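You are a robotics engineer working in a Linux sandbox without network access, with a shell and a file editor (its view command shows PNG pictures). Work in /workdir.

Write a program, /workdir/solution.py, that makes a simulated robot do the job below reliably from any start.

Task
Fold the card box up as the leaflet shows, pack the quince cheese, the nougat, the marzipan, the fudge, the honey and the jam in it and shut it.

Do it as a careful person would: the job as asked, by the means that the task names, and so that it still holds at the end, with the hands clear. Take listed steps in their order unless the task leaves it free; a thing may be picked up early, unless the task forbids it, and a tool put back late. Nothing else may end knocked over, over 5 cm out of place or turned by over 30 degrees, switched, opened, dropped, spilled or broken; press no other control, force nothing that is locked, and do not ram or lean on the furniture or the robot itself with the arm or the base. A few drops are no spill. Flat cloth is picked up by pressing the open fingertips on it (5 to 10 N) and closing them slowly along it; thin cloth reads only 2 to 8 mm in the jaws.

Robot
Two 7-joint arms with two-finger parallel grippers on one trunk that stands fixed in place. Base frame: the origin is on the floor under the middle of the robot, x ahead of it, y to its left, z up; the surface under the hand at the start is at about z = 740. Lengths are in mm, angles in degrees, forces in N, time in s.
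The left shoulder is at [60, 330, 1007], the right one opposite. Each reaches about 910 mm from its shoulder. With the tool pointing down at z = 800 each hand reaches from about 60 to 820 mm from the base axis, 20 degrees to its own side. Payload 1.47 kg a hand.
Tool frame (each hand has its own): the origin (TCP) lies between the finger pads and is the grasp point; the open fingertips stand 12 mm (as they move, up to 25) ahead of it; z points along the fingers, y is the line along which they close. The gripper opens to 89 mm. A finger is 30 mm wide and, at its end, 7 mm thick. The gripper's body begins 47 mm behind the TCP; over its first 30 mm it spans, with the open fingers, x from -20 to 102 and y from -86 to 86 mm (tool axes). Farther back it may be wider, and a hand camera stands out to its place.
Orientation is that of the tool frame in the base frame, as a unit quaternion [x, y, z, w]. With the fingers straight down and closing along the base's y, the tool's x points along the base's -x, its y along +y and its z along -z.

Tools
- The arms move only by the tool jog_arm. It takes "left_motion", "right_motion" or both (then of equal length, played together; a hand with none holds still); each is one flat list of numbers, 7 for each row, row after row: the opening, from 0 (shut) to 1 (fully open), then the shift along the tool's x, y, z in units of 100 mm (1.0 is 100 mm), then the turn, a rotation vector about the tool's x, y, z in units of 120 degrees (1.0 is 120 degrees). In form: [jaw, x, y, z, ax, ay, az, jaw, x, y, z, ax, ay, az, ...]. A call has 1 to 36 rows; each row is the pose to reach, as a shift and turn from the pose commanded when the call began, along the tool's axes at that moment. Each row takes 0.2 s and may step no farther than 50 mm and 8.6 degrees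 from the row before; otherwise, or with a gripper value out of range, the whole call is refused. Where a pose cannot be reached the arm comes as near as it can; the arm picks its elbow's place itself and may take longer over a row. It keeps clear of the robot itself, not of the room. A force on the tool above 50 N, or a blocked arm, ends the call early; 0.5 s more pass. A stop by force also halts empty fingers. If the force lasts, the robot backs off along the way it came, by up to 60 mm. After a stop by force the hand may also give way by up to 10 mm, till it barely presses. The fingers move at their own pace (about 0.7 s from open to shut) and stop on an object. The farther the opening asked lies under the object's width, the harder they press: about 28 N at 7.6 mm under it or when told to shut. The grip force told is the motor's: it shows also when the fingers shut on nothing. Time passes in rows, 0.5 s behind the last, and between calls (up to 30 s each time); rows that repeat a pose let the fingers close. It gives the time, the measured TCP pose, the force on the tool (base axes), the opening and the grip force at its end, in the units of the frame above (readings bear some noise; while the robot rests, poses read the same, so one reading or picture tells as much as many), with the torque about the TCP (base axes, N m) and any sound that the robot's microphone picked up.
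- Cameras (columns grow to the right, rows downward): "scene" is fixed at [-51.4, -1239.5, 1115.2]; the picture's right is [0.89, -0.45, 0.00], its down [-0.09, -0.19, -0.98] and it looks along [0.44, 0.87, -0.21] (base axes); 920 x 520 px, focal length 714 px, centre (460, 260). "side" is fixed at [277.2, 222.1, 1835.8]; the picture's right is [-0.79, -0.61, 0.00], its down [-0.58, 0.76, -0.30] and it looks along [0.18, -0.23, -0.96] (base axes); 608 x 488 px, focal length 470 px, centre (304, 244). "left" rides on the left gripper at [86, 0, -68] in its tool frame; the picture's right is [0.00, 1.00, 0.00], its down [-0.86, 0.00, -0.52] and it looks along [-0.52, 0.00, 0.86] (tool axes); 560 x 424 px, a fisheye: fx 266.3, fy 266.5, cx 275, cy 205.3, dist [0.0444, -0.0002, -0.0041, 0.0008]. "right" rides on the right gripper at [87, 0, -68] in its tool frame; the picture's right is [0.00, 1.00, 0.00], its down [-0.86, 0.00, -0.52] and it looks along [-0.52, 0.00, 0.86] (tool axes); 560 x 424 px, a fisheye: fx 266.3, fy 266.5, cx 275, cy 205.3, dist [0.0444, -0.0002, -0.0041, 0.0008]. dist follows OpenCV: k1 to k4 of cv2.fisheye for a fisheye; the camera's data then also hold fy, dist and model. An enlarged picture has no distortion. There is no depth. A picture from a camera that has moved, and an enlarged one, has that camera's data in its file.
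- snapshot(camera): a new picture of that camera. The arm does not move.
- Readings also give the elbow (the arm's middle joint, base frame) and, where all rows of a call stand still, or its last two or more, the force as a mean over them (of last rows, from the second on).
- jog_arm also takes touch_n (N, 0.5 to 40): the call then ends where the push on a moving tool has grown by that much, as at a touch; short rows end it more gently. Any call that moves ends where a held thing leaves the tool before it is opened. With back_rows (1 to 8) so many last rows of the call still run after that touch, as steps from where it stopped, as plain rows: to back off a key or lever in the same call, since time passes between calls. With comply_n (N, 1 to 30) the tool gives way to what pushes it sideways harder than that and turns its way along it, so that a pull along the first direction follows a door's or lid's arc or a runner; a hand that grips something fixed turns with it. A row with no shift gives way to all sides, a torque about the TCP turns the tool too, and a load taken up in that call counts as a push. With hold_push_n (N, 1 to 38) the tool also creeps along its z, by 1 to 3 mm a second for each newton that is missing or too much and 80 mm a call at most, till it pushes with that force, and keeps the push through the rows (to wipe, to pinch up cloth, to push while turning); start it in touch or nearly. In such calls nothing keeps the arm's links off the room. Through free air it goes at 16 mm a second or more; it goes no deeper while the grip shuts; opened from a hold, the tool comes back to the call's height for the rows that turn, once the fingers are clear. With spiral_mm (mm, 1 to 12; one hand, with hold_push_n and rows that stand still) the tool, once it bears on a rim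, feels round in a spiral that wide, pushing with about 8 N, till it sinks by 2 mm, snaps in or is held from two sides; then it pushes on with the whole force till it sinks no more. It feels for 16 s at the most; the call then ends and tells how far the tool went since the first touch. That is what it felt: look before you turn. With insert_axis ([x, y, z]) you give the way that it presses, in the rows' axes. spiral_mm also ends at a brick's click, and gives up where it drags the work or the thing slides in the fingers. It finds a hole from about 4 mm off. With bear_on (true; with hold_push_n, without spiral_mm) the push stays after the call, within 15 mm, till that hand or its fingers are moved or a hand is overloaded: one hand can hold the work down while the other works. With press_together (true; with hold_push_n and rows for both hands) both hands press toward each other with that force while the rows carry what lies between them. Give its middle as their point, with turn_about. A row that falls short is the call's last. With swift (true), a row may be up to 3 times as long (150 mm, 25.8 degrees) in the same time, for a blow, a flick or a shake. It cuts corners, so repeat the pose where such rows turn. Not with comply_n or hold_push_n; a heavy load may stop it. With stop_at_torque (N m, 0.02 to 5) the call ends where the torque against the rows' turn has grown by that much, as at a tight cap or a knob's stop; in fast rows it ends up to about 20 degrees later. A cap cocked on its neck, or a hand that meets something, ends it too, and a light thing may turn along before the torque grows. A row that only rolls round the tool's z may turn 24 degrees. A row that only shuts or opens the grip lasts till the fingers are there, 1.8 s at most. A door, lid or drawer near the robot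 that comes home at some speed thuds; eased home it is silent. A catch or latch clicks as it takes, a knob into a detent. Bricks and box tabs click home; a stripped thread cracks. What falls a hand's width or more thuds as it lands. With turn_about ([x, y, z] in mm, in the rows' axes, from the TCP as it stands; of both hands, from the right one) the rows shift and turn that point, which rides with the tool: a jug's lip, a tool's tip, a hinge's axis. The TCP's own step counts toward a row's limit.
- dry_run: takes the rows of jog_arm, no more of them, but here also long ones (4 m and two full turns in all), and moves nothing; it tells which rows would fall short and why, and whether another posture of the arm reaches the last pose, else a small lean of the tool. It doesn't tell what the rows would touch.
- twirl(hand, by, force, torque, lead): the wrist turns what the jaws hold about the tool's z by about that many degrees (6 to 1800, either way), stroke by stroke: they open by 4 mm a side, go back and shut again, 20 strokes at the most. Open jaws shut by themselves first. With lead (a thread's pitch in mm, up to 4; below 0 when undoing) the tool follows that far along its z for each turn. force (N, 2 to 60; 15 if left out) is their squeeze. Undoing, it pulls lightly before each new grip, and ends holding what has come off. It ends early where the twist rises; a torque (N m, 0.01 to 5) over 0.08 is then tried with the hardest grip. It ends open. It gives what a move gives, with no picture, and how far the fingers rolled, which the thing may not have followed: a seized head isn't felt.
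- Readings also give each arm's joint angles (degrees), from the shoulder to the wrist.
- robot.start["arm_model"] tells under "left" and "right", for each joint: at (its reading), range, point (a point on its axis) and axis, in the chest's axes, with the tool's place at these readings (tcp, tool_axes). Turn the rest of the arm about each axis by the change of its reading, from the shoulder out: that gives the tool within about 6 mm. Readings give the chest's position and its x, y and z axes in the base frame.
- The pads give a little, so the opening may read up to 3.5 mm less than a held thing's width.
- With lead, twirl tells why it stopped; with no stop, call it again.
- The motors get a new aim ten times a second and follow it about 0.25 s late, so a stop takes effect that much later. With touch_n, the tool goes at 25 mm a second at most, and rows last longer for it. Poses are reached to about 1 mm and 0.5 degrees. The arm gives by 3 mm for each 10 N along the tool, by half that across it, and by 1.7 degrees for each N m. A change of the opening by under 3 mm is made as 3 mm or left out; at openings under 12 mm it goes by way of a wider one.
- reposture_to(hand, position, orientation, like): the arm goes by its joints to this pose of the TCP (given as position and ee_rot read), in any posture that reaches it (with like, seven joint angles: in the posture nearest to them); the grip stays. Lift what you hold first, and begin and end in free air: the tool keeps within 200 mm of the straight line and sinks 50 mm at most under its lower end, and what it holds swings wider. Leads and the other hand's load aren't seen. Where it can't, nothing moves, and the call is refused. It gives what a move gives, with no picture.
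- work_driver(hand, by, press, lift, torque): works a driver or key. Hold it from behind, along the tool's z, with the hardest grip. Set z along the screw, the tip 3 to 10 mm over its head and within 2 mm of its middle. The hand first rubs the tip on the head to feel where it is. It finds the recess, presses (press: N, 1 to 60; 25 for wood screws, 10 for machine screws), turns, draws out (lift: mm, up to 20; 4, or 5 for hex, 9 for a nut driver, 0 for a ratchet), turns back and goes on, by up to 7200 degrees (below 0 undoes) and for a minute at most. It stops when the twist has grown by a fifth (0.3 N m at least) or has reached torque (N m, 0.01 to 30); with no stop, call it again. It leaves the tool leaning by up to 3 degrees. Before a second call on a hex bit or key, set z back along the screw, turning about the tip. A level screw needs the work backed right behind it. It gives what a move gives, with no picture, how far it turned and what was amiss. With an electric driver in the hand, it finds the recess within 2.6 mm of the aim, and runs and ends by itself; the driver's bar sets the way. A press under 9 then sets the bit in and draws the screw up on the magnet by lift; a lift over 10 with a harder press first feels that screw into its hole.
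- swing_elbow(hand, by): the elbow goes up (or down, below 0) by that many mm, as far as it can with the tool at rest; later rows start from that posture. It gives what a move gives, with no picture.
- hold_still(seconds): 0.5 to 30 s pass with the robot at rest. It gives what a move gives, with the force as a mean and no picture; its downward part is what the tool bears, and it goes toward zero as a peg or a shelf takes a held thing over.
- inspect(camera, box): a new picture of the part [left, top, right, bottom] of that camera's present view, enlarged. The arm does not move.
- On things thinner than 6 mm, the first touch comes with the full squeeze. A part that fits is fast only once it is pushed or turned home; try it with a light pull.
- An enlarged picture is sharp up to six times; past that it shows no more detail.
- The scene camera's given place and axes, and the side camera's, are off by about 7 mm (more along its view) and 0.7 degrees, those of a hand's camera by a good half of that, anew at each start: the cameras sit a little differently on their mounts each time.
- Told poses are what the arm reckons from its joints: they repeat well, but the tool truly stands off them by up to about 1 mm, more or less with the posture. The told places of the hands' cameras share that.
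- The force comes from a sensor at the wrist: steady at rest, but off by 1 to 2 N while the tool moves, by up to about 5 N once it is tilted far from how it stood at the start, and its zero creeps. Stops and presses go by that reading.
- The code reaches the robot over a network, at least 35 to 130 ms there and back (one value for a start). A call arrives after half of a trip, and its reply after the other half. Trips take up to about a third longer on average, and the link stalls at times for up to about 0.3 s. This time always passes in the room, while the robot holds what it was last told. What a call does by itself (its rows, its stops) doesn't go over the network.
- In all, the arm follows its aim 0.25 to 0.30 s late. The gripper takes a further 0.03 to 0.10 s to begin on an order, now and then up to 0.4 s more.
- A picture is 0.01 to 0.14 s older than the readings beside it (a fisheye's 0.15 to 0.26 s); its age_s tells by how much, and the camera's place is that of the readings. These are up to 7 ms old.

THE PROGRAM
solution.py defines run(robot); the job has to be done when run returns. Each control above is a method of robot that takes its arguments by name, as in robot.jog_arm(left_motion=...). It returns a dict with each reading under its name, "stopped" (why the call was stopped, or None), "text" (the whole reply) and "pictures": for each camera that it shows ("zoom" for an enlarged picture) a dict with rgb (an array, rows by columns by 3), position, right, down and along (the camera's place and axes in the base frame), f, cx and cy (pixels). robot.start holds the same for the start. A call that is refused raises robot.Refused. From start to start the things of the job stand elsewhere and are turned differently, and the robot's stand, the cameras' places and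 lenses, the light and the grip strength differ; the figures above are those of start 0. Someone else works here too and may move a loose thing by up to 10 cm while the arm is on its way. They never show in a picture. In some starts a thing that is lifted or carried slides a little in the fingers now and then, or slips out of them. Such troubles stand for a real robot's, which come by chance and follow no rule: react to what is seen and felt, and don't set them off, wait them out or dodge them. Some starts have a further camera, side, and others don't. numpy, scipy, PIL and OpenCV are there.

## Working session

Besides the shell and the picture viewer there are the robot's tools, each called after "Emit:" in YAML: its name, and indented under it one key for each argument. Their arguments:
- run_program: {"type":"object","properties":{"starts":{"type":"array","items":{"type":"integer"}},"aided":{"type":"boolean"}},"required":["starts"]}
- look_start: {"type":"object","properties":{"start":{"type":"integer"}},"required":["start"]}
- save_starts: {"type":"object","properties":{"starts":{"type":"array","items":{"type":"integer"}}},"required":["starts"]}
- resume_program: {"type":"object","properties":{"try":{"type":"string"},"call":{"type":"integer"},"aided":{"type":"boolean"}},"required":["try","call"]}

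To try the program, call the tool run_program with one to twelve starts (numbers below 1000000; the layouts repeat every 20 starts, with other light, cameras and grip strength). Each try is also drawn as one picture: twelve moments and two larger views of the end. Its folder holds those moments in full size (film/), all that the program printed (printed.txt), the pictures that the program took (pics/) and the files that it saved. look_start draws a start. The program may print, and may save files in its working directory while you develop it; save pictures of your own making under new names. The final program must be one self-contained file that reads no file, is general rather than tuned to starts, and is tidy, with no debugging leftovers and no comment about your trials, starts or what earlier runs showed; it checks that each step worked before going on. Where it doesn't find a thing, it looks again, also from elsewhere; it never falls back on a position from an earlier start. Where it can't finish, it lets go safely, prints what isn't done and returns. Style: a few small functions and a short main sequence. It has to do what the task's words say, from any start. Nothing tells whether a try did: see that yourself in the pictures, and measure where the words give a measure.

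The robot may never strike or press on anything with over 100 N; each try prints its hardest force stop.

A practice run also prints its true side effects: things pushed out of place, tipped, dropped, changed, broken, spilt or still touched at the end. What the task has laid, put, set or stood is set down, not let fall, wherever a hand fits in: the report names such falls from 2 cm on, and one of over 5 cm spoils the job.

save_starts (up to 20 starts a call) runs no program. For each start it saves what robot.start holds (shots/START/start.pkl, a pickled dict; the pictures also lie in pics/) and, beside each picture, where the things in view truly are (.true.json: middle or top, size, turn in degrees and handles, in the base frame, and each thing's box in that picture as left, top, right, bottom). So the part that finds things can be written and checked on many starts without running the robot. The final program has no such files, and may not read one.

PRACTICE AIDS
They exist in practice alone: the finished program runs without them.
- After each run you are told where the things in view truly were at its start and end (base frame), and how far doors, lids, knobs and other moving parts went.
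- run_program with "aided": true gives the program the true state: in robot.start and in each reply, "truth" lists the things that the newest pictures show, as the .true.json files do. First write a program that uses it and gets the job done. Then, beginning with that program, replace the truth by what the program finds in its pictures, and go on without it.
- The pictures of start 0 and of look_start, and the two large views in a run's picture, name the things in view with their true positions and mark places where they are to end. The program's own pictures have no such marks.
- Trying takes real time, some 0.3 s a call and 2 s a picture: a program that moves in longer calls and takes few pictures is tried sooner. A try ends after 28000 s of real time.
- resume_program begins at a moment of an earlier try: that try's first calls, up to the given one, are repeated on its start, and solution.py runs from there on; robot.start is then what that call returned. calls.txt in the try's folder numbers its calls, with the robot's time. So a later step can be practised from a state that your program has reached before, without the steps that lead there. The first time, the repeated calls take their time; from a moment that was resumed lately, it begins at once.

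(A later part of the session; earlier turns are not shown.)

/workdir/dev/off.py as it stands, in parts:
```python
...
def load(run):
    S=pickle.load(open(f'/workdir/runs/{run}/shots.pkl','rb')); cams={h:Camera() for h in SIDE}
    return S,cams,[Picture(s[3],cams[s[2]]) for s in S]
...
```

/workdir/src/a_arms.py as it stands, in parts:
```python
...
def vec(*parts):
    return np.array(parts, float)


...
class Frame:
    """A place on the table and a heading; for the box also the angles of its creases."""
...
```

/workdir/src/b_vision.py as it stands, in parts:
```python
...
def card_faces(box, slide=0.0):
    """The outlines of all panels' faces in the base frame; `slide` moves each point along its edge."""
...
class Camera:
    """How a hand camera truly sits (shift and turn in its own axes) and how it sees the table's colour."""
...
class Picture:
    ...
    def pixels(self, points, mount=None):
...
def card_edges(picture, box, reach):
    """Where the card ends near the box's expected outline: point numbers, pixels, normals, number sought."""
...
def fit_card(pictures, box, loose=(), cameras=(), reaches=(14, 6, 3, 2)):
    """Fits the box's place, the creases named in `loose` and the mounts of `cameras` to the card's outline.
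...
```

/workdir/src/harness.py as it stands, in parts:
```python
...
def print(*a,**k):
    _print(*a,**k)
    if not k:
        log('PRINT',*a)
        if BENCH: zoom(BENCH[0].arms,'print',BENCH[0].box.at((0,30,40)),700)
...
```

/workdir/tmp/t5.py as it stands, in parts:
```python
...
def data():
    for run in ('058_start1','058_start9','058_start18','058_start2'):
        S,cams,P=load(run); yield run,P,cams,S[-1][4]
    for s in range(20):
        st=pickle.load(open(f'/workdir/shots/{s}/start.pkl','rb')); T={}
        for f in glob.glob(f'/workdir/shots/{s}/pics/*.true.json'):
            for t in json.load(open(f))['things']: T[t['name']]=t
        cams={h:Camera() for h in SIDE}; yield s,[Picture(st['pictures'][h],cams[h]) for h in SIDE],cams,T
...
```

```bash
cd /workdir; for s in 0 18; do echo == $s; grep -E "^(LOOK|SURVEY|PRINT|EXC|REFUSED)|heard|passed its|blocked|TILT([3-9]|[0-9][0-9])|j[1-7]=" runs/064_start$s/log.txt | cut -c1-170; done
```

```text
== 0
SURVEY 0.85 box(566.4,-111.0,740.0)y28.1 err(1.1,2.8) 368.0 866.0 (2.1,0.2,11.9,0.1,-0.4,0.6) (-1.9,1.3,7.8,0.0,-0.4,-0.1)
PRINT Interrupted: stopped in row 5 (left hand): the held thing left the tool; the commanded pose is now the measured one
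LOOK #92 0.84 box(566.5,-111.1,740.3)y28.0 err(1.0,2.9)
LOOK #106 0.80 box(507.5,-16.5,740.3)y7.0 err(-0.2,2.5)
LOOK #120 0.80 box(495.7,-4.6,740.3)y2.8 err(0.4,2.6)
LOOK #145 0.71 box(494.9,-4.5,740.3)y2.5 err(0.3,2.5) Rs=86
LOOK #170 0.69 box(494.5,-4.2,740.3)y2.9 err(-0.4,3.3) Ls=82
LOOK #189 0.72 box(493.8,-3.9,740.3)y2.8 err(0.3,2.9) Rfe=84
#197 t382 fold_ear:824 | (493,9)y-1 Lfe=89 Ls=90 | L:e(1,2,1)F(-1,3,3)w0 R:w22 stopped in row 22 (left hand): the force on the tool passed its limit 
PRINT Interrupted: stopped in row 22 (left hand): the force on the tool passed its limit at 50 N (the readings are from after the stop); the commanded pose is now the mea
LOOK #208 0.69 box(492.2,6.0,740.3)y-0.7 err(-0.3,3.0) Lfe=79
LOOK #230 0.67 box(491.6,6.2,740.3)y-0.8 err(0.4,2.8) wt=70/65
#250 t467 press_tabs:887 | (491,8)y-1 iw=97 wt=82 | L:F(-0,-1,31)w0 R:w18  heard: click, click
LOOK #260 0.77 box(488.3,6.5,740.3)y-1.6 err(1.7,2.6) wt=90/82 fw=93/90 iw=90
LOOK #278 0.83 box(489.9,3.5,740.3)y-1.8 err(1.0,2.5) Rbe=76
LOOK #296 0.87 box(489.8,0.4,740.3)y-2.1 err(0.1,2.6) Lbe=95
LOOK #307 0.77 box(484.0,-112.2,740.3)y-0.3 err(0.0,2.2)
LOOK #329 0.78 box(484.1,-112.1,740.3)y0.0 err(0.9,2.1) Rw=61
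LOOK #351 0.76 box(482.3,-112.1,740.3)y-0.4 err(0.7,2.1) Lw=58
LOOK #376 0.79 box(481.9,-112.5,740.3)y-0.2 err(0.0,1.5) flap=132/99
LOOK #399 0.75 box(480.5,-114.6,740.3)y-0.4 err(0.5,1.6) bw=39 lid=5/6
LOOK #410 0.83 box(448.8,18.0,740.3)y-89.9 err(-2.0,-0.8)
LOOK #433 0.80 box(449.8,18.0,740.3)y-90.2 err(-2.0,-1.8)
LOOK #451 0.82 box(449.6,18.0,740.3)y-90.2 err(-2.0,-1.6)
LOOK #469 0.80 box(449.7,18.1,740.3)y-90.2 err(-1.8,-1.7)
LOOK #487 0.80 box(449.7,18.0,740.3)y-90.2 err(-2.0,-1.7)
LOOK #505 0.80 box(450.0,18.1,740.3)y-90.2 err(-1.9,-2.0)
LOOK #523 0.82 box(449.7,18.0,740.3)y-90.2 err(-2.0,-1.7)
LOOK #532 0.86 box(447.3,17.9,740.3)y-90.2 err(-2.1,0.7) bw=33 lid=10
LOOK #551 0.82 box(441.2,15.7,740.3)y-89.7 err(-2.3,2.8) Rw=90/88 Lw=90/88 bw=87 lid=85/89
LOOK #569 0.78 box(432.7,14.3,740.3)y-89.2 err(-1.6,2.3) Rw=90/88 Lw=90/88 bw=87 lid=86/91
LOOK #587 0.81 box(425.5,12.6,740.3)y-89.1 err(-1.4,2.5) Rw=90/88 Lw=90/88 bw=87 lid=89
PRINT The box is folded, packed and shut.
== 18
SURVEY 0.98 box(370.3,-184.8,740.0)y6.1 err(-0.2,0.8) 176.0 566.0 (2.5,-2.9,2.9,-0.2,-0.2,0.1) (0.2,-0.7,-1.0,0.6,0.0,0.0)
LOOK #89 0.95 box(370.4,-184.9,739.8)y6.1 err(-0.3,0.9)
LOOK #103 0.95 box(374.9,-20.7,739.8)y1.3 err(0.1,-0.3)
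LOOK #117 0.96 box(370.3,-2.1,739.8)y0.3 err(-0.3,0.1)
LOOK #142 0.87 box(370.1,-2.1,739.8)y-0.0 err(-0.1,0.1) Rs=87
LOOK #167 0.78 box(369.9,-2.2,739.8)y0.4 err(0.1,0.2) Ls=87
LOOK #186 0.83 box(369.7,-1.4,739.8)y0.4 err(0.3,0.4) Rfe=93/81
LOOK #205 0.90 box(369.6,-0.7,739.8)y0.3 err(-0.6,-0.3) Lfe=93/82
LOOK #227 0.87 box(368.9,0.2,739.8)y0.2 err(0.1,-0.2) wt=75/65
#249 t460 press_tabs:887 | (368,0)y0 iw=98 wt=81 | L:F(-3,-0,30)w0 R:w18  heard: click, click
LOOK #259 0.73 box(368.7,0.8,739.8)y-0.2 err(-0.7,0.2) wt=90/81 fw=152/90 iw=90/98
LOOK #277 0.91 box(368.4,0.2,739.8)y-0.5 err(-0.4,-0.2) Rbe=95
LOOK #295 0.95 box(368.4,-0.3,739.8)y-0.6 err(-0.4,0.3) Lbe=95
LOOK #306 0.95 box(366.4,-109.4,739.8)y-0.3 err(-0.4,0.4)
LOOK #328 0.96 box(366.4,-109.7,739.8)y-0.0 err(0.6,-0.3) Rw=61
LOOK #350 0.95 box(365.1,-109.8,739.8)y-0.4 err(-0.1,-0.2) Lw=60
LOOK #375 0.94 box(365.3,-109.8,739.8)y-0.3 err(-0.3,-0.2) flap=125/98
LOOK #398 0.88 box(364.4,-109.9,739.8)y-0.4 err(-0.4,-1.1) bw=42 lid=3/6
LOOK #409 0.80 box(278.5,21.6,739.8)y-89.9 err(0.6,2.5)
LOOK #429 0.80 box(281.3,22.0,739.8)y-90.2 err(1.0,-0.3)
LOOK #447 0.78 box(281.3,21.9,739.8)y-90.1 err(0.9,-0.3)
LOOK #465 0.77 box(281.3,21.8,739.8)y-90.0 err(0.8,-0.3)
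LOOK #483 0.77 box(281.3,21.8,739.8)y-90.1 err(0.8,-0.3)
LOOK #501 0.80 box(281.3,21.7,739.8)y-90.0 err(0.7,-0.3)
LOOK #519 0.81 box(281.4,21.8,739.8)y-90.1 err(0.8,-0.4)
LOOK #537 0.79 box(281.2,21.9,739.8)y-90.0 err(0.9,-0.2)
LOOK #546 0.80 box(281.3,21.8,739.8)y-89.9 err(0.8,-0.3) bw=37 lid=7
LOOK #565 0.95 box(266.7,20.7,739.8)y-89.3 err(0.7,2.3) Rw=90/88 Lw=90/88 bw=87 lid=92/89
PRINT The box is folded, packed and shut.
```

```bash
cd /workdir; sed -n '/^LOOK #170/,/^LOOK #208/p' runs/064_start0/log.txt | grep -v rest: | cut -c1-150; awk '/^#196 /{p=1} /^#198 /{p=0} p' runs/064_start0/full.txt | grep -E "^#|position|ft_force|joint ang|wrist|width|stopped" | cut -c1-200 | paste -sd' ' | sed 's/#/\n#/g;s/jog_arm time_s//g'; sed -n '/^LOOK #532/,$p' runs/064_start0/log.txt | grep shut_lid | cut -c1-150;  sed -n '/^LOOK #546/,$p' runs/064_start18/log.txt | grep shut_lid | cut -c1-150; ls runs/064_start0/z_*
```

```text
LOOK #170 0.69 box(494.5,-4.2,740.3)y2.9 err(-0.4,3.3) Ls=82
#171 t332 pin_down:729 T | (494,-1)y3  | L:w0 R:w0 
#172 t334 pin_down:730 | (494,-1)y3  | L:w0 R:w0 
#173 t335 pin_down:731 | (494,-1)y3  | L:e(-0,0,-2)F(0,-0,13)w0 R:w0 
#174 t336 pin_down:733 | (494,-1)y3  | L:F(-1,-0,22)w0 R:w0 
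#175 t337 pin_down:735 | (494,-1)y3  | L:F(-0,-1,27)w0 R:w0 
#176 t342 fold_ear:822 T | (494,-1)y3  | L:F(-1,-0,28)w0 R:w0 
#177 t343 fold_ear:823 | (494,-1)y3  | L:F(-0,-1,28)w0 R:w0 
#178 t348 fold_ear:824 | (494,-1)y3 Rfe=145 Rs=88 | L:F(0,0,28)w0 R:w22 
#179 t351 fold_ear:827 W | (494,-1)y3  | L:F(-0,0,28)w0 R:w22 
#180 t354 fold_ear:828 | (494,-1)y3 Rfe=81 Rs=86 | L:F(0,0,28)w0 R:w25 
#181 t355 fold_ear:829 | (494,-1)y3  | L:F(0,0,28)w0 R:w0 
LOOK #189 0.72 box(493.8,-3.9,740.3)y2.8 err(0.3,2.9) Rfe=84
#190 t370 pin_down:729 T | (494,-1)y3  | L:w0 R:w0 
#191 t371 pin_down:730 | (494,-1)y3  | L:w0 R:w0 
#192 t372 pin_down:731 | (494,-1)y3  | L:e(-1,0,-2)F(0,0,14)w0 R:w0 
#193 t373 pin_down:733 | (494,-1)y3  | L:F(-1,-0,23)w0 R:w0 
#194 t374 pin_down:735 | (494,-1)y3  | L:F(0,0,28)w0 R:w0 
#195 t376 fold_ear:822 T | (494,-1)y3  | L:F(0,0,28)w0 R:w0 
#196 t377 fold_ear:823 | (494,-1)y3  | L:F(0,0,28)w0 R:w0 
#197 t382 fold_ear:824 | (493,9)y-1 Lfe=89 Ls=90 | L:e(1,2,1)F(-1,3,3)w0 R:w22 stopped in row 22 (left hand): the force on the tool passed its limit 
PRINT Interrupted: stopped in row 22 (left hand): the force on the tool passed its limit at 50 N (the readings are from after the stop); the commanded
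#199 t383 withdraw:586 | (493,9)y-1  | L:F(0,1,18)w0 R:w24 
LOOK #208 0.69 box(492.2,6.0,740.3)y-0.7 err(-0.3,3.0) Lfe=79

#196 : 376.9 left_position: [489.4, 67.6, 765.1] left_ft_force: [0.2, 0.1, 27.8] left_wrist_torque: [-0.32, 0.15, 0.03] left_gripper_width: 0.0 left_joint angles: [-4.4, 25.7, 31.7, 130.7, 43.5, 17.7, -14.9] right_position: [350.7, -125.4, 770.7] right_ft_force: [-0.5, 0.3, -0.3] right_wrist_torque: [-0.07, -0.09, 0.0] right_gripper_width: 0.0 right_joint angles: [47.8, 2.2, -11.3, 154.4, -19.5, 21.8, 51.6] chest position: [-0.4, -0.0, 1007.0] 
#197 : 382.0 left_position: [490.4, 74.4, 766.6] left_ft_force: [-0.9, 2.7, 2.9] left_wrist_torque: [-0.13, 0.05, -0.01] left_gripper_width: 0.0 left_joint angles: [-4.4, 24.9, 30.8, 130.8, 42.6, 18.9, -14.3] right_position: [397.9, -96.6, 783.8] right_ft_force: [-0.5, -0.7, 0.4] right_wrist_torque: [-0.04, -0.02, -0.02] right_gripper_width: 21.7 right_joint angles: [31.9, 9.1, 2.6, 140.6, -0.5, 31.0, -57.5] chest position: [-0.1, 0.1, 1007.0] stopped in row 22 (left hand): the force on the tool passed its limit at 50 N (the readings are from after the stop); the commanded pose is now the measured one
#533 t1037 shut_lid:1240 T | (448,20)y-90  | L:w0 R:w0 
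#534 t1039 shut_lid:1240 T | (448,20)y-90  | L:w0 R:w0 
#535 t1040 shut_lid:1241 | (448,20)y-90  | L:w56 R:w55 
#536 t1042 shut_lid:1242 | (448,20)y-90  | L:w56 R:w55 
#537 t1046 shut_lid:1243 | (451,19)y-91 TILT2 Lw=101 lid=10 Rw=97 | L:e(1,4,-1)F(-0,6,-1)w36 R:e(1,-3,-0)F(0,-6,0)w36 
#538 t1049 shut_lid:1245 | (452,18)y-91 Lbe=94 lid=74 Rw=99 | L:e(-0,3,0)F(-0,5,1)w42 R:e(-0,-2,0)F(-0,-5,1)w41 
#539 t1050 shut_lid:1247 | (452,18)y-91 Lw=88 Rw=88 | L:w67 R:w67 
#540 t1053 shut_lid:1248 | (444,18)y-90 lid=89 | L:F(-0,1,2)w75 R:w74 
#541 t1053 shut_lid:1249 | (444,18)y-90  | L:w74 R:w74 
#552 t1070 shut_lid:1240 T | (444,18)y-90 bw=90 | L:w0 R:w0 
#553 t1073 shut_lid:1240 T | (444,18)y-90  | L:w0 R:w0 
#554 t1075 shut_lid:1241 | (444,18)y-90  | L:w47 R:w46 
#555 t1077 shut_lid:1242 | (444,18)y-90  | L:w47 R:w46 
#555 t1077 shut_lid:1243 | (444,18)y-90  | L:w47 R:w46 
#556 t1079 shut_lid:1245 | (424,16)y-89 Ls=92 Rs=92 | L:e(5,9,4)F(4,16,8)w52 R:e(4,-8,4)F(3,-15,9)w52 
#557 t1082 shut_lid:1247 | (435,16)y-89 lid=91 | L:w68 R:w66 
#558 t1084 shut_lid:1248 | (435,16)y-89  | L:w74 R:w76 
#559 t1085 shut_lid:1249 | (435,16)y-89  | L:w74 R:w76 
#570 t1102 shut_lid:1240 T | (435,16)y-89  | L:w0 R:w0 
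#571 t1104 shut_lid:1240 T | (435,16)y-89  | L:w0 R:w0 
#572 t1106 shut_lid:1241 | (435,16)y-89  | L:w47 R:w47 
#573 t1107 shut_lid:1242 | (435,16)y-89  | L:w47 R:w47 
#573 t1107 shut_lid:1243 | (435,16)y-89  | L:w47 R:w47 
#574 t1109 shut_lid:1245 | (418,14)y-89  | L:e(6,9,4)F(4,16,9)w52 R:e(4,-8,4)F(4,-14,7)w52 
#575 t1112 shut_lid:1247 | (428,14)y-89 lid=92 | L:w65 R:w68 
#576 t1114 shut_lid:1248 | (428,14)y-89  | L:w74 R:w74 
#577 t1115 shut_lid:1249 | (428,14)y-89  | L:w74 R:w74 
#547 t1038 shut_lid:1240 T | (281,21)y-90  | L:w0 R:w0 
#548 t1040 shut_lid:1240 T | (281,21)y-90  | L:w0 R:F(2,-1,-0)w0 
#549 t1042 shut_lid:1241 | (281,21)y-90  | L:F(0,1,2)w55 R:w56 
#550 t1043 shut_lid:1242 | (281,21)y-90  | L:F(1,1,2)w55 R:F(2,0,-0)w56 
#551 t1046 shut_lid:1243 | (283,21)y-90 Lw=101 lid=10 Rw=102 | L:e(-0,2,-0)F(1,7,1)w37 R:e(0,-2,-0)F(2,-5,-1)w38 
#552 t1050 shut_lid:1245 | (285,21)y-90 Ls=92 lid=69 Rw=105 Rs=92 | L:F(0,2,2)w43 R:F(0,-2,1)w44 
#553 t1051 shut_lid:1247 | (285,20)y-89 Lw=89 lid=71 Rw=90 | L:F(-0,1,2)w67 R:F(2,-0,-0)w67 
#554 t1054 shut_lid:1248 | (269,20)y-89 lid=89 | L:F(0,1,2)w74 R:w74 
#555 t1054 shut_lid:1249 | (269,20)y-89  | L:w74 R:w74 
runs/064_start0/z_060_print.png
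runs/064_start0/z_198_print.png
runs/064_start0/z_588_print.png
```

```bash
cd /workdir; cat > tmp/t12.py <<'E'
exec(open('/workdir/dev/off.py').read())
RUN=sys.argv[1]
S=pickle.load(open(f'/workdir/runs/{RUN}/shots.pkl','rb')); ST=pickle.load(open(f'/workdir/runs/{RUN}/states.pkl','rb'))
st=ST[min(ST)]; cams={h:Camera(*c) for h,c in st['cams'].items()}; P=[Picture(s[3],cams[s[2]]) for s in S[:12]]
o,y,f=st['box']; box=Frame(vec(*o),y); print(o,y,S[0][4]['card box'])
pts=np.vstack(card_faces(box))
for p in P:
    fo,sp,n,so=card_edges(p,box,3); r=((sp-p.pixels(pts[fo]))*n).sum(1); print(len(fo),so,f'{r.mean():.2f} {r.std():.2f}' if len(fo) else '',np.round(p.data['position']))
def big(p,k=3):
    im=cv2.resize(p.data['rgb'][:,:,::-1],None,fx=k,fy=k,interpolation=cv2.INTER_CUBIC); q=(p.pixels(np.vstack(card_faces(box)[1::2]))+.5)*k-.5
    fo,sp,n,so=card_edges(p,box,3)
    for a in q: cv2.circle(im,tuple(a.round().astype(int)),1,(0,0,255),-1)
    for a in (sp+.5)*k-.5: cv2.circle(im,tuple(a.round().astype(int)),1,(0,255,0),-1)
    return im
cv2.imwrite('m.png',big(P[int(sys.argv[2])])[:1000,100:1580])
E
python3 tmp/t12.py 064_start0 8
```

```text
[566.4540543164367, -111.05099660759198, 740.3413601349979] 27.965711482897785 {'name': 'card box', 'centre': [566.0, -108.0, 741.0], 'size': [213.0, 183.0, 3.0], 'yaw': 28.0, 'tilt': 0, 'foot_top_z': [740.0, 743.0]}
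117 138 0.20 0.48 [ 264.  374. 1141.]
360 462 -0.03 0.55 [ 246.  145. 1141.]
187 191 0.33 0.80 [ 481.   33. 1111.]
268 288 0.13 0.70 [ 557.  150. 1111.]
190 222 -0.24 0.59 [441. 126. 941.]
354 408 0.18 0.71 [ 471.  336. 1111.]
236 235 0.08 0.49 [ 263. -376. 1142.]
289 354 0.07 0.61 [ 245. -146. 1142.]
256 268 0.39 0.79 [ 479.  -35. 1112.]
275 288 -0.16 0.90 [ 556. -151. 1112.]
171 207 0.35 0.99 [ 439. -128.  942.]
404 462 0.06 0.66 [ 470. -337. 1112.]
```

View /workdir/tmp/m.png

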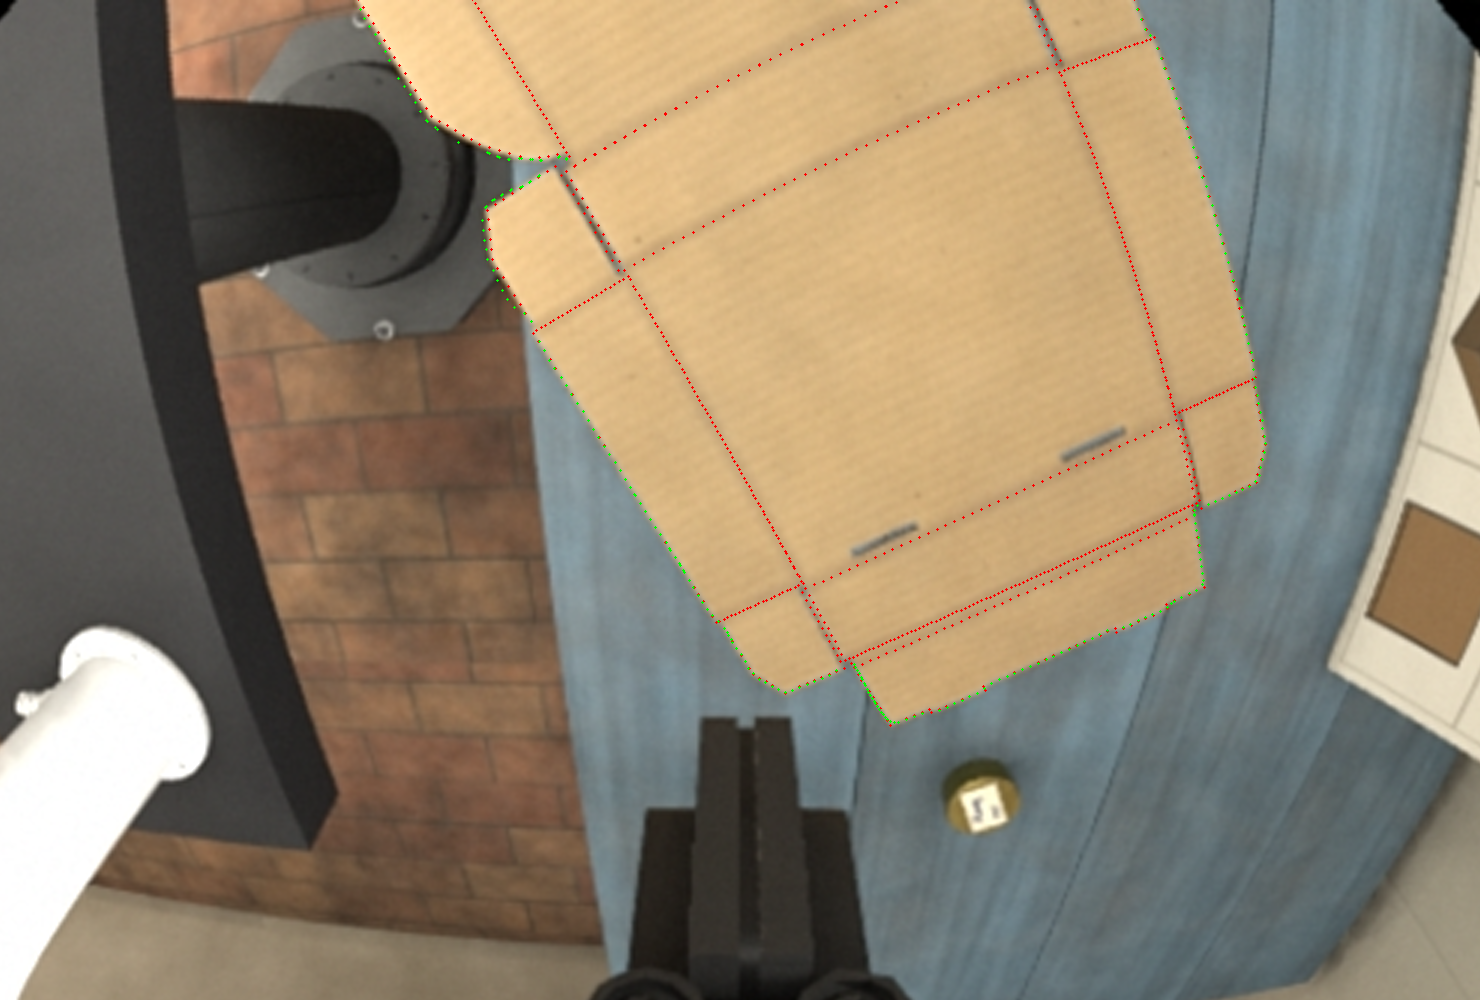

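```bash
cd /workdir; for r in 060_start11 063_start11 064_start0 064_start18; do echo == $r; grep -A1 -E "lift:77[0-9]" runs/$r/log.txt | grep -E "lift:" | sed -E 's/ t[0-9]+ / /; s/\| \([-0-9,]*\)y-?[0-9]+//' | cut -c1-120; done; grep -E "^chest" runs/064_start0/full.txt | sort | uniq -c | sort -rn | head -4
```

```text
== 060_start11
#77 lift:771  Rs=72 | L:F(-6,1,31)w0 R:e(2,-0,4)F(8,-1,10)w62 
#101 lift:771  Ls=76 | L:F(4,-1,29)w0 R:e(-0,-1,4)F(-8,-4,14)w62 
#163 lift:771  iw=16 wt=61 | L:F(-2,2,32)w0 R:e(-1,-0,3)F(-3,-5,8)w88 
#184 lift:771  fw=65 iw=3 Lfe=85 Rfe=85 wt=70 | L:F(-1,3,34)w0 R:F(1,-5,4)w88 
== 063_start11
#20 lift:774   | L:e(-3,0,-1)F(18,1,0)w64 R:F(-12,1,30)w0 
#21 lift:782  Rw=70 | L:e(4,1,5)F(9,3,9)w62 R:F(-3,0,30)w0 
#42 lift:774   | L:e(2,-1,-1)F(-19,1,6)w64 R:F(12,-0,30)w0 D30 
#43 lift:782  Lw=76 | L:e(1,1,4)F(-10,7,19)w63 R:F(5,1,30)w0 D25 
#64 lift:774   | L:e(0,-3,-0)F(2,21,-0)w64 R:F(1,-13,31)w0 
#65 lift:782  flap=73 | L:e(-0,2,5)F(-4,10,15)w63 R:F(-0,-3,33)w0 
== 064_start0
#129 lift:778   | L:F(-11,-1,31)w0 R:e(-3,0,-1)F(14,0,2)w63 
#130 lift:786  Rs=73 | L:F(-5,-0,31)w0 R:e(2,-0,4)F(7,-0,8)w62 
#154 lift:778   | L:F(9,1,30)w0 D31 R:e(3,-0,-0)F(-12,1,-0)w62 
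#155 lift:786  Ls=79 | L:F(2,1,32)w0 D27 R:e(1,-0,2)F(-4,-0,4)w61 
#217 lift:778   | L:F(1,11,30)w0 R:e(0,4,-0)F(1,-16,-0)w89 
#218 lift:786  iw=16 wt=58 | L:F(-1,4,32)w0 R:e(0,-0,5)F(-4,-7,10)w88 
#239 lift:778  iw=6 wt=86 | L:F(-0,10,31)w0 R:e(-0,7,0)F(2,-10,0)w88 
#240 lift:786  fw=64 iw=4 Lfe=79 Rfe=85 wt=66 | L:F(-1,5,32)w0 R:F(-0,-6,5)w88 
#316 lift:778   | L:e(-3,-0,-1)F(16,1,1)w63 R:F(-12,-1,30)w0 
#317 lift:786  Rw=71 | L:e(3,1,5)F(8,1,9)w62 R:F(-4,-0,29)w0 
#338 lift:778  Lw=2 | L:e(2,1,-1)F(-16,0,-1)w63 R:F(10,-1,29)w0 D32 
#339 lift:786  Lw=78 | L:F(-5,0,2)w61 R:F(2,-0,29)w0 D27 
#360 lift:778   | L:e(0,-1,-1)F(1,24,2)w64 R:F(-0,-14,32)w0 
#361 lift:786  flap=76 | L:e(1,0,6)F(-5,8,16)w62 R:F(-1,-3,33)w0 
== 064_start18
#126 lift:778   | L:F(-12,0,30)w0 R:e(-3,0,-1)F(14,-0,3)w63 
#127 lift:786  Rs=72 | L:F(-4,1,29)w0 R:e(3,-0,4)F(8,-3,9)w62 
#151 lift:778   | L:F(9,1,33)w0 D25 R:e(2,-0,-0)F(-14,1,1)w63 
#152 lift:786  Ls=72 | L:F(3,-0,32)w0 R:e(-1,-1,4)F(-10,-6,15)w63 
#214 lift:778   | L:F(-1,11,33)w0 R:e(-0,1,-1)F(3,-19,0)w89 
#215 lift:786  iw=16 wt=58 | L:F(-2,4,34)w0 R:e(-1,-1,4)F(-4,-7,11)w89 
#236 lift:778  iw=5 wt=87 | L:F(0,10,30)w0 R:e(0,4,0)F(2,-11,0)w88 
#237 lift:786  fw=66 iw=4 Lfe=85 Rfe=85 wt=69 | L:F(-2,5,30)w0 R:e(-0,2,-0)F(2,-5,4)w88 
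#315 lift:778   | L:e(-3,-0,-1)F(18,1,1)w64 R:F(-12,0,31)w0 
#316 lift:786  Rw=70 | L:e(3,0,5)F(9,2,11)w62 R:F(-2,1,29)w0 
#337 lift:778   | L:e(3,0,-0)F(-18,-1,2)w64 R:F(12,-0,29)w0 D29 
#338 lift:786  Lw=70 | L:e(-2,1,4)F(-13,7,21)w64 R:F(5,1,28)w0 
#359 lift:778   | L:e(-0,-3,-0)F(2,21,0)w64 R:F(2,-11,30)w0 
#360 lift:786  flap=74 | L:e(-0,1,5)F(-4,10,18)w63 R:F(1,-3,32)w0 
    292 chest axes: [[1.0, 0.0, 0.0], [0.0, 1.0, 0.0], [0.0, 0.0, 1.0]]
    107 chest position: [0.0, 0.3, 1006.9]
     79 chest position: [0.1, 0.2, 1007.0]
     47 chest position: [0.2, 0.2, 1007.0]
```

```bash
cd /workdir; cat > tmp/t13.py <<'E'
exec(open('/workdir/dev/off.py').read())
for RUN in ('064_start0','064_start18','060_start11'):
    S=pickle.load(open(f'/workdir/runs/{RUN}/shots.pkl','rb'))
    x=[s for s in S if s[1].startswith('look')][:2]; cams={s[2]:Camera(s[5][3].copy(),s[5][4]) for s in x}; P=[Picture(s[3],cams[s[2]]) for s in S[:12]]
    box=Frame(x[0][5][0],x[0][5][1]); T=S[0][4]['card box']; box=replace(box,origin=vec(*box.origin[:2],740)); box,_=fit_card(P,box,cameras=list(cams.values()),reaches=(6,3,2))
    E=[card_edges(p,box,3) for p in P]; H=[0 if s[2]=='left' else 1 for s in S[:12]]; m0=[cams['left'].mount,cams['right'].mount]
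    def res(v,use):
        v=v*use; b=replace(box,origin=box.origin+[v[0],v[1],v[19]],yaw=box.yaw+v[2]); pts=np.vstack(card_faces(b)); out=[]
        for k,(p,(fo,sp,n,_),h) in enumerate(zip(P,E,H)):
            q=pts[fo]+(v[20:23] if h else -v[20:23])+v[27+3*k:30+3*k]; px=p.pixels(q,m0[h]+v[3+6*h:9+6*h]); c=vec(p.data['cx'],p.data['cy']); px=c+(px-c)*(1+v[15+h]/100)+v[23+2*h:25+2*h]
            out.append(((px-sp)*n).sum(1)+v[17+h])
        return np.concatenate(out)
    print(RUN,T['centre'],T['yaw'])
    for name,idx in (('base',[]),('f',[15,16]),('bias',[17,18]),('f+bias',[15,16,17,18]),('z',[19]),('arm',[20,21,22]),('c',[23,24,25,26]),('all',range(15,27)),('perview',range(27,63)),('perview+bias',[17,18,*range(27,63)])):
        use=np.zeros(63); use[:15]=1; use[list(idx)]=1
        r=least_squares(lambda v:np.r_[res(v,use),v[:27]*.02,v[27:]*2],np.zeros(63),loss='soft_l1',f_scale=.4,max_nfev=15); v=r.x*use
        print(f'  {name:12s} mad {np.median(abs(res(v,use))):.3f} err',np.array(T['centre'][:2])-box.origin[:2]-v[:2],m0[0]+v[3:9],m0[1]+v[9:15],np.round(v[list(idx)][:12],2).tolist() if len(idx)<13 else '')
E
python3 tmp/t13.py
```

```text
064_start0 [566.0, -108.0, 741.0] 28.0
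  base         mad 0.294 err [-0.3  3. ] [ 2.   0.2 11.9  0.1 -0.4  0.6] [-1.9  1.3  7.9  0.  -0.4 -0.1] []
  f            mad 0.284 err [-0.4  2.9] [ 2.1  0.4 12.6  0.2 -0.4  0.6] [-1.1  1.6 11.   0.1 -0.5 -0.1] [-0.17, -0.64]
  bias         mad 0.306 err [-0.6  2.9] [ 1.8  0.1 11.2  0.1 -0.3  0.5] [-2.2  1.1  7.1 -0.  -0.4 -0.1] [0.25, 0.26]
  f+bias       mad 0.285 err [-0.7  2.9] [ 1.9  0.4 12.4  0.1 -0.3  0.5] [-1.3  1.3 10.3 -0.  -0.5 -0.1] [-0.29, -0.72, 0.27, 0.31]
  z            mad 0.296 err [-0.3  3.1] [  2.  -16.   38.6   0.1  -0.4   0.6] [ -1.9 -14.9  34.7   0.   -0.4  -0.1] [-31.25]
  arm          mad 0.264 err [-0.6  2.8] [  1.8 -13.1  33.3   0.1  -0.3   0.4] [ -1.6  14.1 -13.7  -0.   -0.5  -0.1] [-0.41, -0.58, 25.43]
  c            mad 0.296 err [-0.4  3. ] [ 1.8  0.6 11.8 -0.  -0.6  0.6] [-2.7  0.5  8.1  0.1 -1.2 -0.1] [-1.05, 0.84, -3.9, -0.96]
  all          mad 0.267 err [-0.9  2.6] [ 1.5  0.3 11.1 -0.1 -0.4  0.3] [-1.7  3.7  3.6  0.4 -0.9 -0.2] [-0.01, -0.42, 0.22, 0.17, 3.49, -0.62, -0.37, 3.71, -0.66, 1.05, -2.29, -2.56]
  perview      mad 0.236 err [-0.5  2.8] [ 1.7  0.1 11.9  0.1 -0.3  0.5] [-1.3  1.5  8.1  0.  -0.5 -0. ] 
  perview+bias mad 0.239 err [-0.8  2.7] [ 1.5  0.1 11.1  0.1 -0.3  0.5] [-1.6  1.6  6.8 -0.  -0.5 -0. ] 
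064_start18 [370.0, -184.0, 741.0] 6.0
  base         mad 0.236 err [-0.3  0.8] [ 2.5 -2.9  2.9 -0.2 -0.2  0.1] [ 0.2 -0.7 -1.   0.6  0.   0. ] []
  f            mad 0.236 err [-0.2  0.8] [ 2.5 -2.9  3.3 -0.2 -0.2  0.1] [ 0.2 -0.6  0.7  0.6  0.   0. ] [-0.09, -0.38]
  bias         mad 0.208 err [-0.2  0.9] [ 2.4 -3.1  2.3 -0.2 -0.2  0.1] [ 0.3 -0.8 -1.6  0.5  0.   0. ] [0.23, 0.16]
  f+bias       mad 0.201 err [-0.2  0.9] [ 2.5 -3.   3.3 -0.2 -0.2  0.1] [ 0.2 -0.7  0.3  0.6  0.   0. ] [-0.24, -0.43, 0.27, 0.17]
  z            mad 0.227 err [-0.3  0.8] [  2.7 -88.7 145.4  -0.2  -0.2   0.2] [  0.5 -86.8 141.2   0.6   0.    0. ] [-166.25]
  arm          mad 0.213 err [-0.3  0.8] [ 2.6 -5.3  6.1 -0.2 -0.2  0.1] [ 0.2  1.1 -4.2  0.6  0.  -0. ] [-0.09, -0.48, 3.65]
  c            mad 0.235 err [-0.3  0.8] [ 2.2 -2.8  2.9 -0.3 -0.4  0.1] [ 0.  -0.6 -1.1  0.5 -0.2 -0. ] [-1.38, 0.49, -1.07, 0.35]
  all          mad 0.191 err [-0.3  0.8] [  2.2 -32.3  50.9  -0.3  -0.5   0.1] [ 0.  -7.9 11.7  0.6 -0.1 -0. ] [-0.03, -0.35, 0.11, 0.14, -34.95, -0.08, -0.35, 21.3, -1.62, 0.27, -0.85, -0.29]
  perview      mad 0.184 err [-0.3  0.7] [ 2.8 -3.3  3.2 -0.2 -0.2  0.2] [ 0.5 -0.8 -1.1  0.6 -0.  -0. ] 
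  perview+bias mad 0.184 err [-0.2  0.7] [ 2.8 -3.3  2.9 -0.2 -0.2  0.2] [ 0.5 -0.8 -2.   0.5 -0.  -0. ] 
060_start11 [422.0, 18.0, 741.0] -1.0
  base         mad 0.246 err [-1.1  0.9] [-1.   0.1  2.5 -0.3  0.4 -0. ] [ 3.1 -2.6  2.8 -0.   0.   0. ] []
  f            mad 0.237 err [-1.1  0.9] [-1.  -0.1  1.1 -0.3  0.3 -0. ] [ 3.1 -2.6  2.  -0.   0.   0. ] [0.37, 0.18]
  bias         mad 0.237 err [-1.1  1. ] [-0.9 -0.1  1.7 -0.4  0.3 -0. ] [ 3.1 -2.6  2.9 -0.   0.   0. ] [0.27, -0.04]
  f+bias       mad 0.230 err [-1.1  1.1] [-0.9 -0.1  1.5 -0.4  0.3 -0. ] [ 3.1 -2.6  1.9 -0.   0.   0. ] [0.05, 0.26, 0.27, -0.09]
  z            mad 0.236 err [-1.1  0.9] [ -1.1  37.8 -59.5  -0.3   0.4  -0. ] [  3.2  34.9 -59.2  -0.1   0.    0.1] [72.52]
  arm          mad 0.233 err [-1.2  0.9] [ -1.   27.4 -42.3  -0.3   0.4  -0. ] [  2.9 -29.4  47.7   0.    0.    0.1] [0.08, 0.24, -52.44]
  c            mad 0.240 err [-1.2  0.9] [-0.6  0.5  2.4 -0.5  0.6 -0. ] [ 2.7 -2.5  2.8 -0.  -0.3  0. ] [1.29, 1.11, -1.52, 0.07]
  all          mad 0.203 err [-1.2  0.9] [  -0.5   71.  -114.6   -0.4    0.6   -0.1] [  2.6   9.1 -16.7  -0.   -0.3   0. ] [-0.07, 0.09, 0.27, 0.05, 79.26, -0.13, 0.28, -57.07, 1.47, 0.61, -1.9, -0.03]
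  perview      mad 0.183 err [-1.2  0.8] [-0.9  0.2  2.8 -0.3  0.4 -0.1] [ 2.8 -2.5  2.7 -0.   0.   0.1] 
  perview+bias mad 0.178 err [-1.2  0.8] [-0.8  0.1  1.9 -0.3  0.3 -0.1] [ 2.8 -2.5  2.5 -0.   0.   0.1] 
```

```bash
cd /workdir && ls && wc -l src/*.py && cat dev/mk && cat src/a_arms.py
```

```text
__pycache__
dev
pics
runs
shots
solution.py
src
start0
tmp
  250 src/a_arms.py
  283 src/b_vision.py
  134 src/c_bench.py
  320 src/d_fold.py
  293 src/e_pack.py
    6 src/exp.py
  107 src/harness.py
    1 src/model.py
    1 src/state.py
 1395 total
#!/bin/bash
# mk [exp|dev|final]
cd /workdir; case ${1:-dev} in exp) cat src/[a-e]_*.py src/model.py src/harness.py src/state.py src/exp.py;; dev) cat src/[a-e]_*.py src/model.py src/harness.py;; final) cat src/[a-e]_*.py;; esac > solution.py; python3 -m py_compile solution.py
"""Fold the card box, pack the six sweets and shut the lid.

Places on the box are (u, v, z): u across it, v from its middle toward the lid, z over the table.
"""
import re
from contextlib import suppress
from dataclasses import dataclass, field, replace

import cv2
import numpy as np
from scipy.optimize import least_squares
from scipy.spatial.transform import Rotation

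U, V, Z = np.eye(3)
SIDE = {'left': 1, 'right': -1}
OPEN = 88.9
NO_PUSH = np.zeros(3)
POINTING_DOWN = np.diag([-1.0, 1.0, -1.0])


class Failed(Exception):
    """A step did not work."""


# ---------------------------------------------------------------- geometry

def vec(*parts):
    return np.array(parts, float)


def cos_sin(degrees):
    return np.cos(np.radians(degrees)), np.sin(np.radians(degrees))


def turned(rotvec):
    return Rotation.from_rotvec(rotvec, degrees=True).as_matrix()


def arc(out, degrees):
    """The level direction `out`, swung up by that angle."""
    c, s = cos_sin(degrees)
    return out * c + Z * s


def finger_reach(opening):
    """How far the fingertips stand ahead of the TCP."""
    return np.sqrt(55 ** 2 - (opening / 2 - 9) ** 2) - 30


@dataclass
class Pose:
    """A hand's place, axes and opening, and the force that it is to exert there."""
    p: np.ndarray
    axes: np.ndarray
    opening: float
    push: np.ndarray = field(default_factory=NO_PUSH.copy)

    def shifted(self, by):
        return replace(self, p=self.p + by, push=NO_PUSH)

    def toward(self, other, part):
        turn = Rotation.from_matrix(self.axes.T @ other.axes).as_rotvec(degrees=True)
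        return Pose(self.p + (other.p - self.p) * part, self.axes @ turned(turn * part),
                    self.opening + (other.opening - self.opening) * part)


@dataclass
class Frame:
    """A place on the table and a heading; for the box also the angles of its creases."""
    origin: np.ndarray
    yaw: float = 0.0
    folds: dict = field(default_factory=dict)

    @property
    def axes(self):
        return turned(Z * self.yaw)

    def at(self, points):
        return self.origin + np.asarray(points, float) @ self.axes.T

    def local(self, points):
        return (points - self.origin) @ self.axes

    def folded(self, folds):
        return replace(self, folds={**self.folds, **folds})

    def toward(self, other, part):
        return replace(self, origin=self.origin + (other.origin - self.origin) * part,
                       yaw=self.yaw + (other.yaw - self.yaw) * part)

    def pose(self, tip, yaw=0, lean=(0, 0), opening=0, pad=(0, 0, 0), push=NO_PUSH):
        """Fingertips at `tip`, or with `pad` only the finger on that side; the hand leans toward +u, +v."""
        axes = self.axes @ turned([-lean[1], lean[0], 0]) @ turned(Z * yaw) @ POINTING_DOWN
        finger = np.sign(axes[:, 1] @ self.axes @ pad)
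        offset = vec(0, finger * opening / 2, finger_reach(opening))
        return Pose(self.at(tip) - axes @ offset, axes, opening, self.axes @ push)


# ---------------------------------------------------------------- arms

def other_hand(hand):
    return 'left' if hand == 'right' else 'right'


def shoulder(hand):
    return vec(60, 330 * SIDE[hand])


def shoulder_angle(hand, pose):
    ahead, aside = (pose.p - 250 * pose.axes[:, 2])[:2] - shoulder(hand)
    return np.degrees(np.arctan2(-SIDE[hand] * aside, ahead))


def wrist_angle(hand, pose):
    """About what the last joint reads in this pose; it ends at 175 degrees either way."""
    yaw = np.degrees(np.arctan2(pose.axes[1, 0] + pose.axes[0, 1], pose.axes[0, 0] - pose.axes[1, 1])) + 180
    return (shoulder_angle(hand, pose) + SIDE[hand] * yaw) % 360 - 180


class Arms:
    """Moves the hands through poses in the base frame, allowing for the arms' give."""

    def __init__(self, robot):
        self.robot = robot
        self.reading = robot.start
        self.model = robot.start['arm_model']
        self.sent = {hand: self.measured(hand) for hand in SIDE}
        self.aim = dict(self.sent)
        self.clicks = 0

    def measured(self, hand):
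        axes = Rotation.from_quat(self.reading[hand + '_ee_rot']).as_matrix()
        return Pose(vec(*self.reading[hand + '_position']), axes, self.reading[hand + '_gripper_width'])

    def force(self, hand):
        return vec(*self.reading[hand + '_ft_force'])

    def holds(self, hand):
        return self.reading[hand + '_gripper_force'] > 3 and self.reading[hand + '_gripper_width'] > 1.5

    def give(self, hand, push):
        """How far the arm yields when it exerts this force."""
        model = self.model[hand]
        turns = np.subtract(self.reading[hand + '_joint angles'], model['at'])
        axes, shift, joints = np.eye(3), np.zeros(3), []
        for axis, point, turn in zip(np.array(model['axis']), np.array(model['point']), turns):
            joints.append((axes @ axis, axes @ point + shift))
            step = turned(axis * turn)
            axes, shift = axes @ step, shift + axes @ (point - step @ point)
        tcp = axes @ model['tcp'] + shift
        levers = np.array([np.cross(axis, tcp - point) for axis, point in joints])
        return 1e-6 * levers.T @ levers @ push + push * min(0.26, 8.8 / (np.linalg.norm(push) + 1e-9))

    def rows(self, ways, speed):
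        """Cuts the hands' ways, played together, into rows that hold a pose for each hand."""
        rows = [dict(self.sent)]
        for i in range(max(map(len, ways.values()))):
            start, end, count = rows[-1], dict(rows[-1]), 1
            for hand, way in ways.items():
                self.aim[hand] = pose = way[min(i, len(way) - 1)]
                end[hand] = pose.shifted(self.give(hand, pose.push))
                turn = np.degrees(Rotation.from_matrix(start[hand].axes.T @ pose.axes).magnitude())
                count = max(count, np.linalg.norm(end[hand].p - start[hand].p) / (0.2 * speed), turn / 8.4)
            count = int(np.ceil(count - 1e-6))
            rows += [{hand: start[hand].toward(end[hand], k / count) for hand in SIDE} for k in range(1, count + 1)]
        return rows[1:]

    def motion(self, hand, rows):
        base, numbers = self.sent[hand], []
        for pose in (row[hand] for row in rows):
            turn = Rotation.from_matrix(base.axes.T @ pose.axes).as_rotvec(degrees=True)
            numbers += [np.clip(pose.opening / OPEN, 0, 1), *(pose.p - base.p) @ base.axes / 100, *turn / 120]
        return [float(number) for number in numbers]

    def go(self, ways, speed=200, touch=None, carrying=False):
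        """Moves each named hand through its pose or poses. With `touch` (N), tells whether it met something."""
        rows = self.rows({hand: way if isinstance(way, list) else [way] for hand, way in ways.items()}, speed)
        hands = list(ways)
        while rows:
            part = rows[:36]
            orders = {hand + '_motion': self.motion(hand, part) for hand in hands}
            self.note(self.robot.jog_arm(**orders, **({'touch_n': touch} if touch else {})))
            stopped = self.reading['stopped'] or ''
            if not stopped and 'out of reach' not in self.reading['text']:
                self.sent, rows = dict(part[-1]), rows[36:]
                continue
            self.sent = {hand: self.stopped_at(hand, part[-1][hand].opening) for hand in SIDE}
            if 'left the tool' in stopped and not carrying:
                rows, hands = rows[int(re.search(r'row (\d+)', stopped)[1]) - 1:], list(SIDE)
                rows = [{hand: self.sent[hand].toward(rows[0][hand], 0.5) for hand in SIDE}] + rows
                continue
            self.aim = {hand: replace(self.sent[hand], push=self.aim[hand].push * Z * 0.6) for hand in SIDE}
            if touch and 'changed by' in stopped:
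                return True
            raise Failed(stopped or 'a pose is out of reach')
        return False

    def stopped_at(self, hand, opening):
        """The pose that the robot commands after a stop; a pressing hand still presses a little."""
        pose = replace(self.measured(hand), opening=opening)
        return pose.shifted(self.give(hand, -self.force(hand)) * self.presses(hand))

    def presses(self, hand):
        return self.aim[hand].push[2] < -8

    def note(self, reading):
        self.reading = reading
        self.clicks += reading['text'].count('click')

    def travel(self, hand, pose):
        """Goes through free air to this pose, elbow up, and sets the opening there."""
        like = [shoulder_angle(hand, pose), 0, 0, 120, 0, 60, np.clip(wrist_angle(hand, pose), -170, 170)]
        try:
            self.reading = self.robot.reposture_to(
                hand=hand, position=pose.p.tolist(), orientation=Rotation.from_matrix(pose.axes).as_quat().tolist(),
                like=[float(angle) for angle in like])
        except self.robot.Refused as refusal:
            raise Failed(str(refusal))
        there = self.measured(hand) if self.reading['stopped'] else pose
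        self.sent[hand] = self.aim[hand] = replace(there, opening=self.sent[hand].opening)
        if self.reading['stopped']:
            raise Failed(self.reading['stopped'])
        if abs(self.measured(hand).opening - pose.opening) > 4:
            self.go({hand: pose})

    def swing(self, hand, pose):
        """A way to this pose that keeps off the shoulder and turns the way round that the wrist allows."""
        start = self.sent[hand]
        turn = SIDE[hand] * (wrist_angle(hand, pose) - shoulder_angle(hand, pose)
                             - wrist_angle(hand, start) + shoulder_angle(hand, start))
        unturned = replace(pose, axes=turned(-Z * turn) @ pose.axes)
        way = []
        for part in (0.2, 0.4, 0.6, 0.8):
            step = start.toward(unturned, part)
            out = vec(*step.p[:2] - shoulder(hand), 0)
            way.append(Pose(step.p + out * max(0, 245 / np.linalg.norm(out) - 1),
                            turned(Z * turn * part) @ step.axes, step.opening))
        return way + [pose]

    def wait(self, seconds):
        self.note(self.robot.hold_still(seconds=seconds))

    def rise(self, hand, z):
        """Stops pushing, lets go of what the hand holds and goes straight up."""
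        pose = self.aim[hand].shifted(0)
        way = [pose]
        if self.holds(hand):
            pose = replace(pose, opening=min(OPEN, self.measured(hand).opening + 14))
            way += [pose] * 4
        self.go({hand: way + [pose.shifted(Z * max(1, z - pose.p[2]))]})
```

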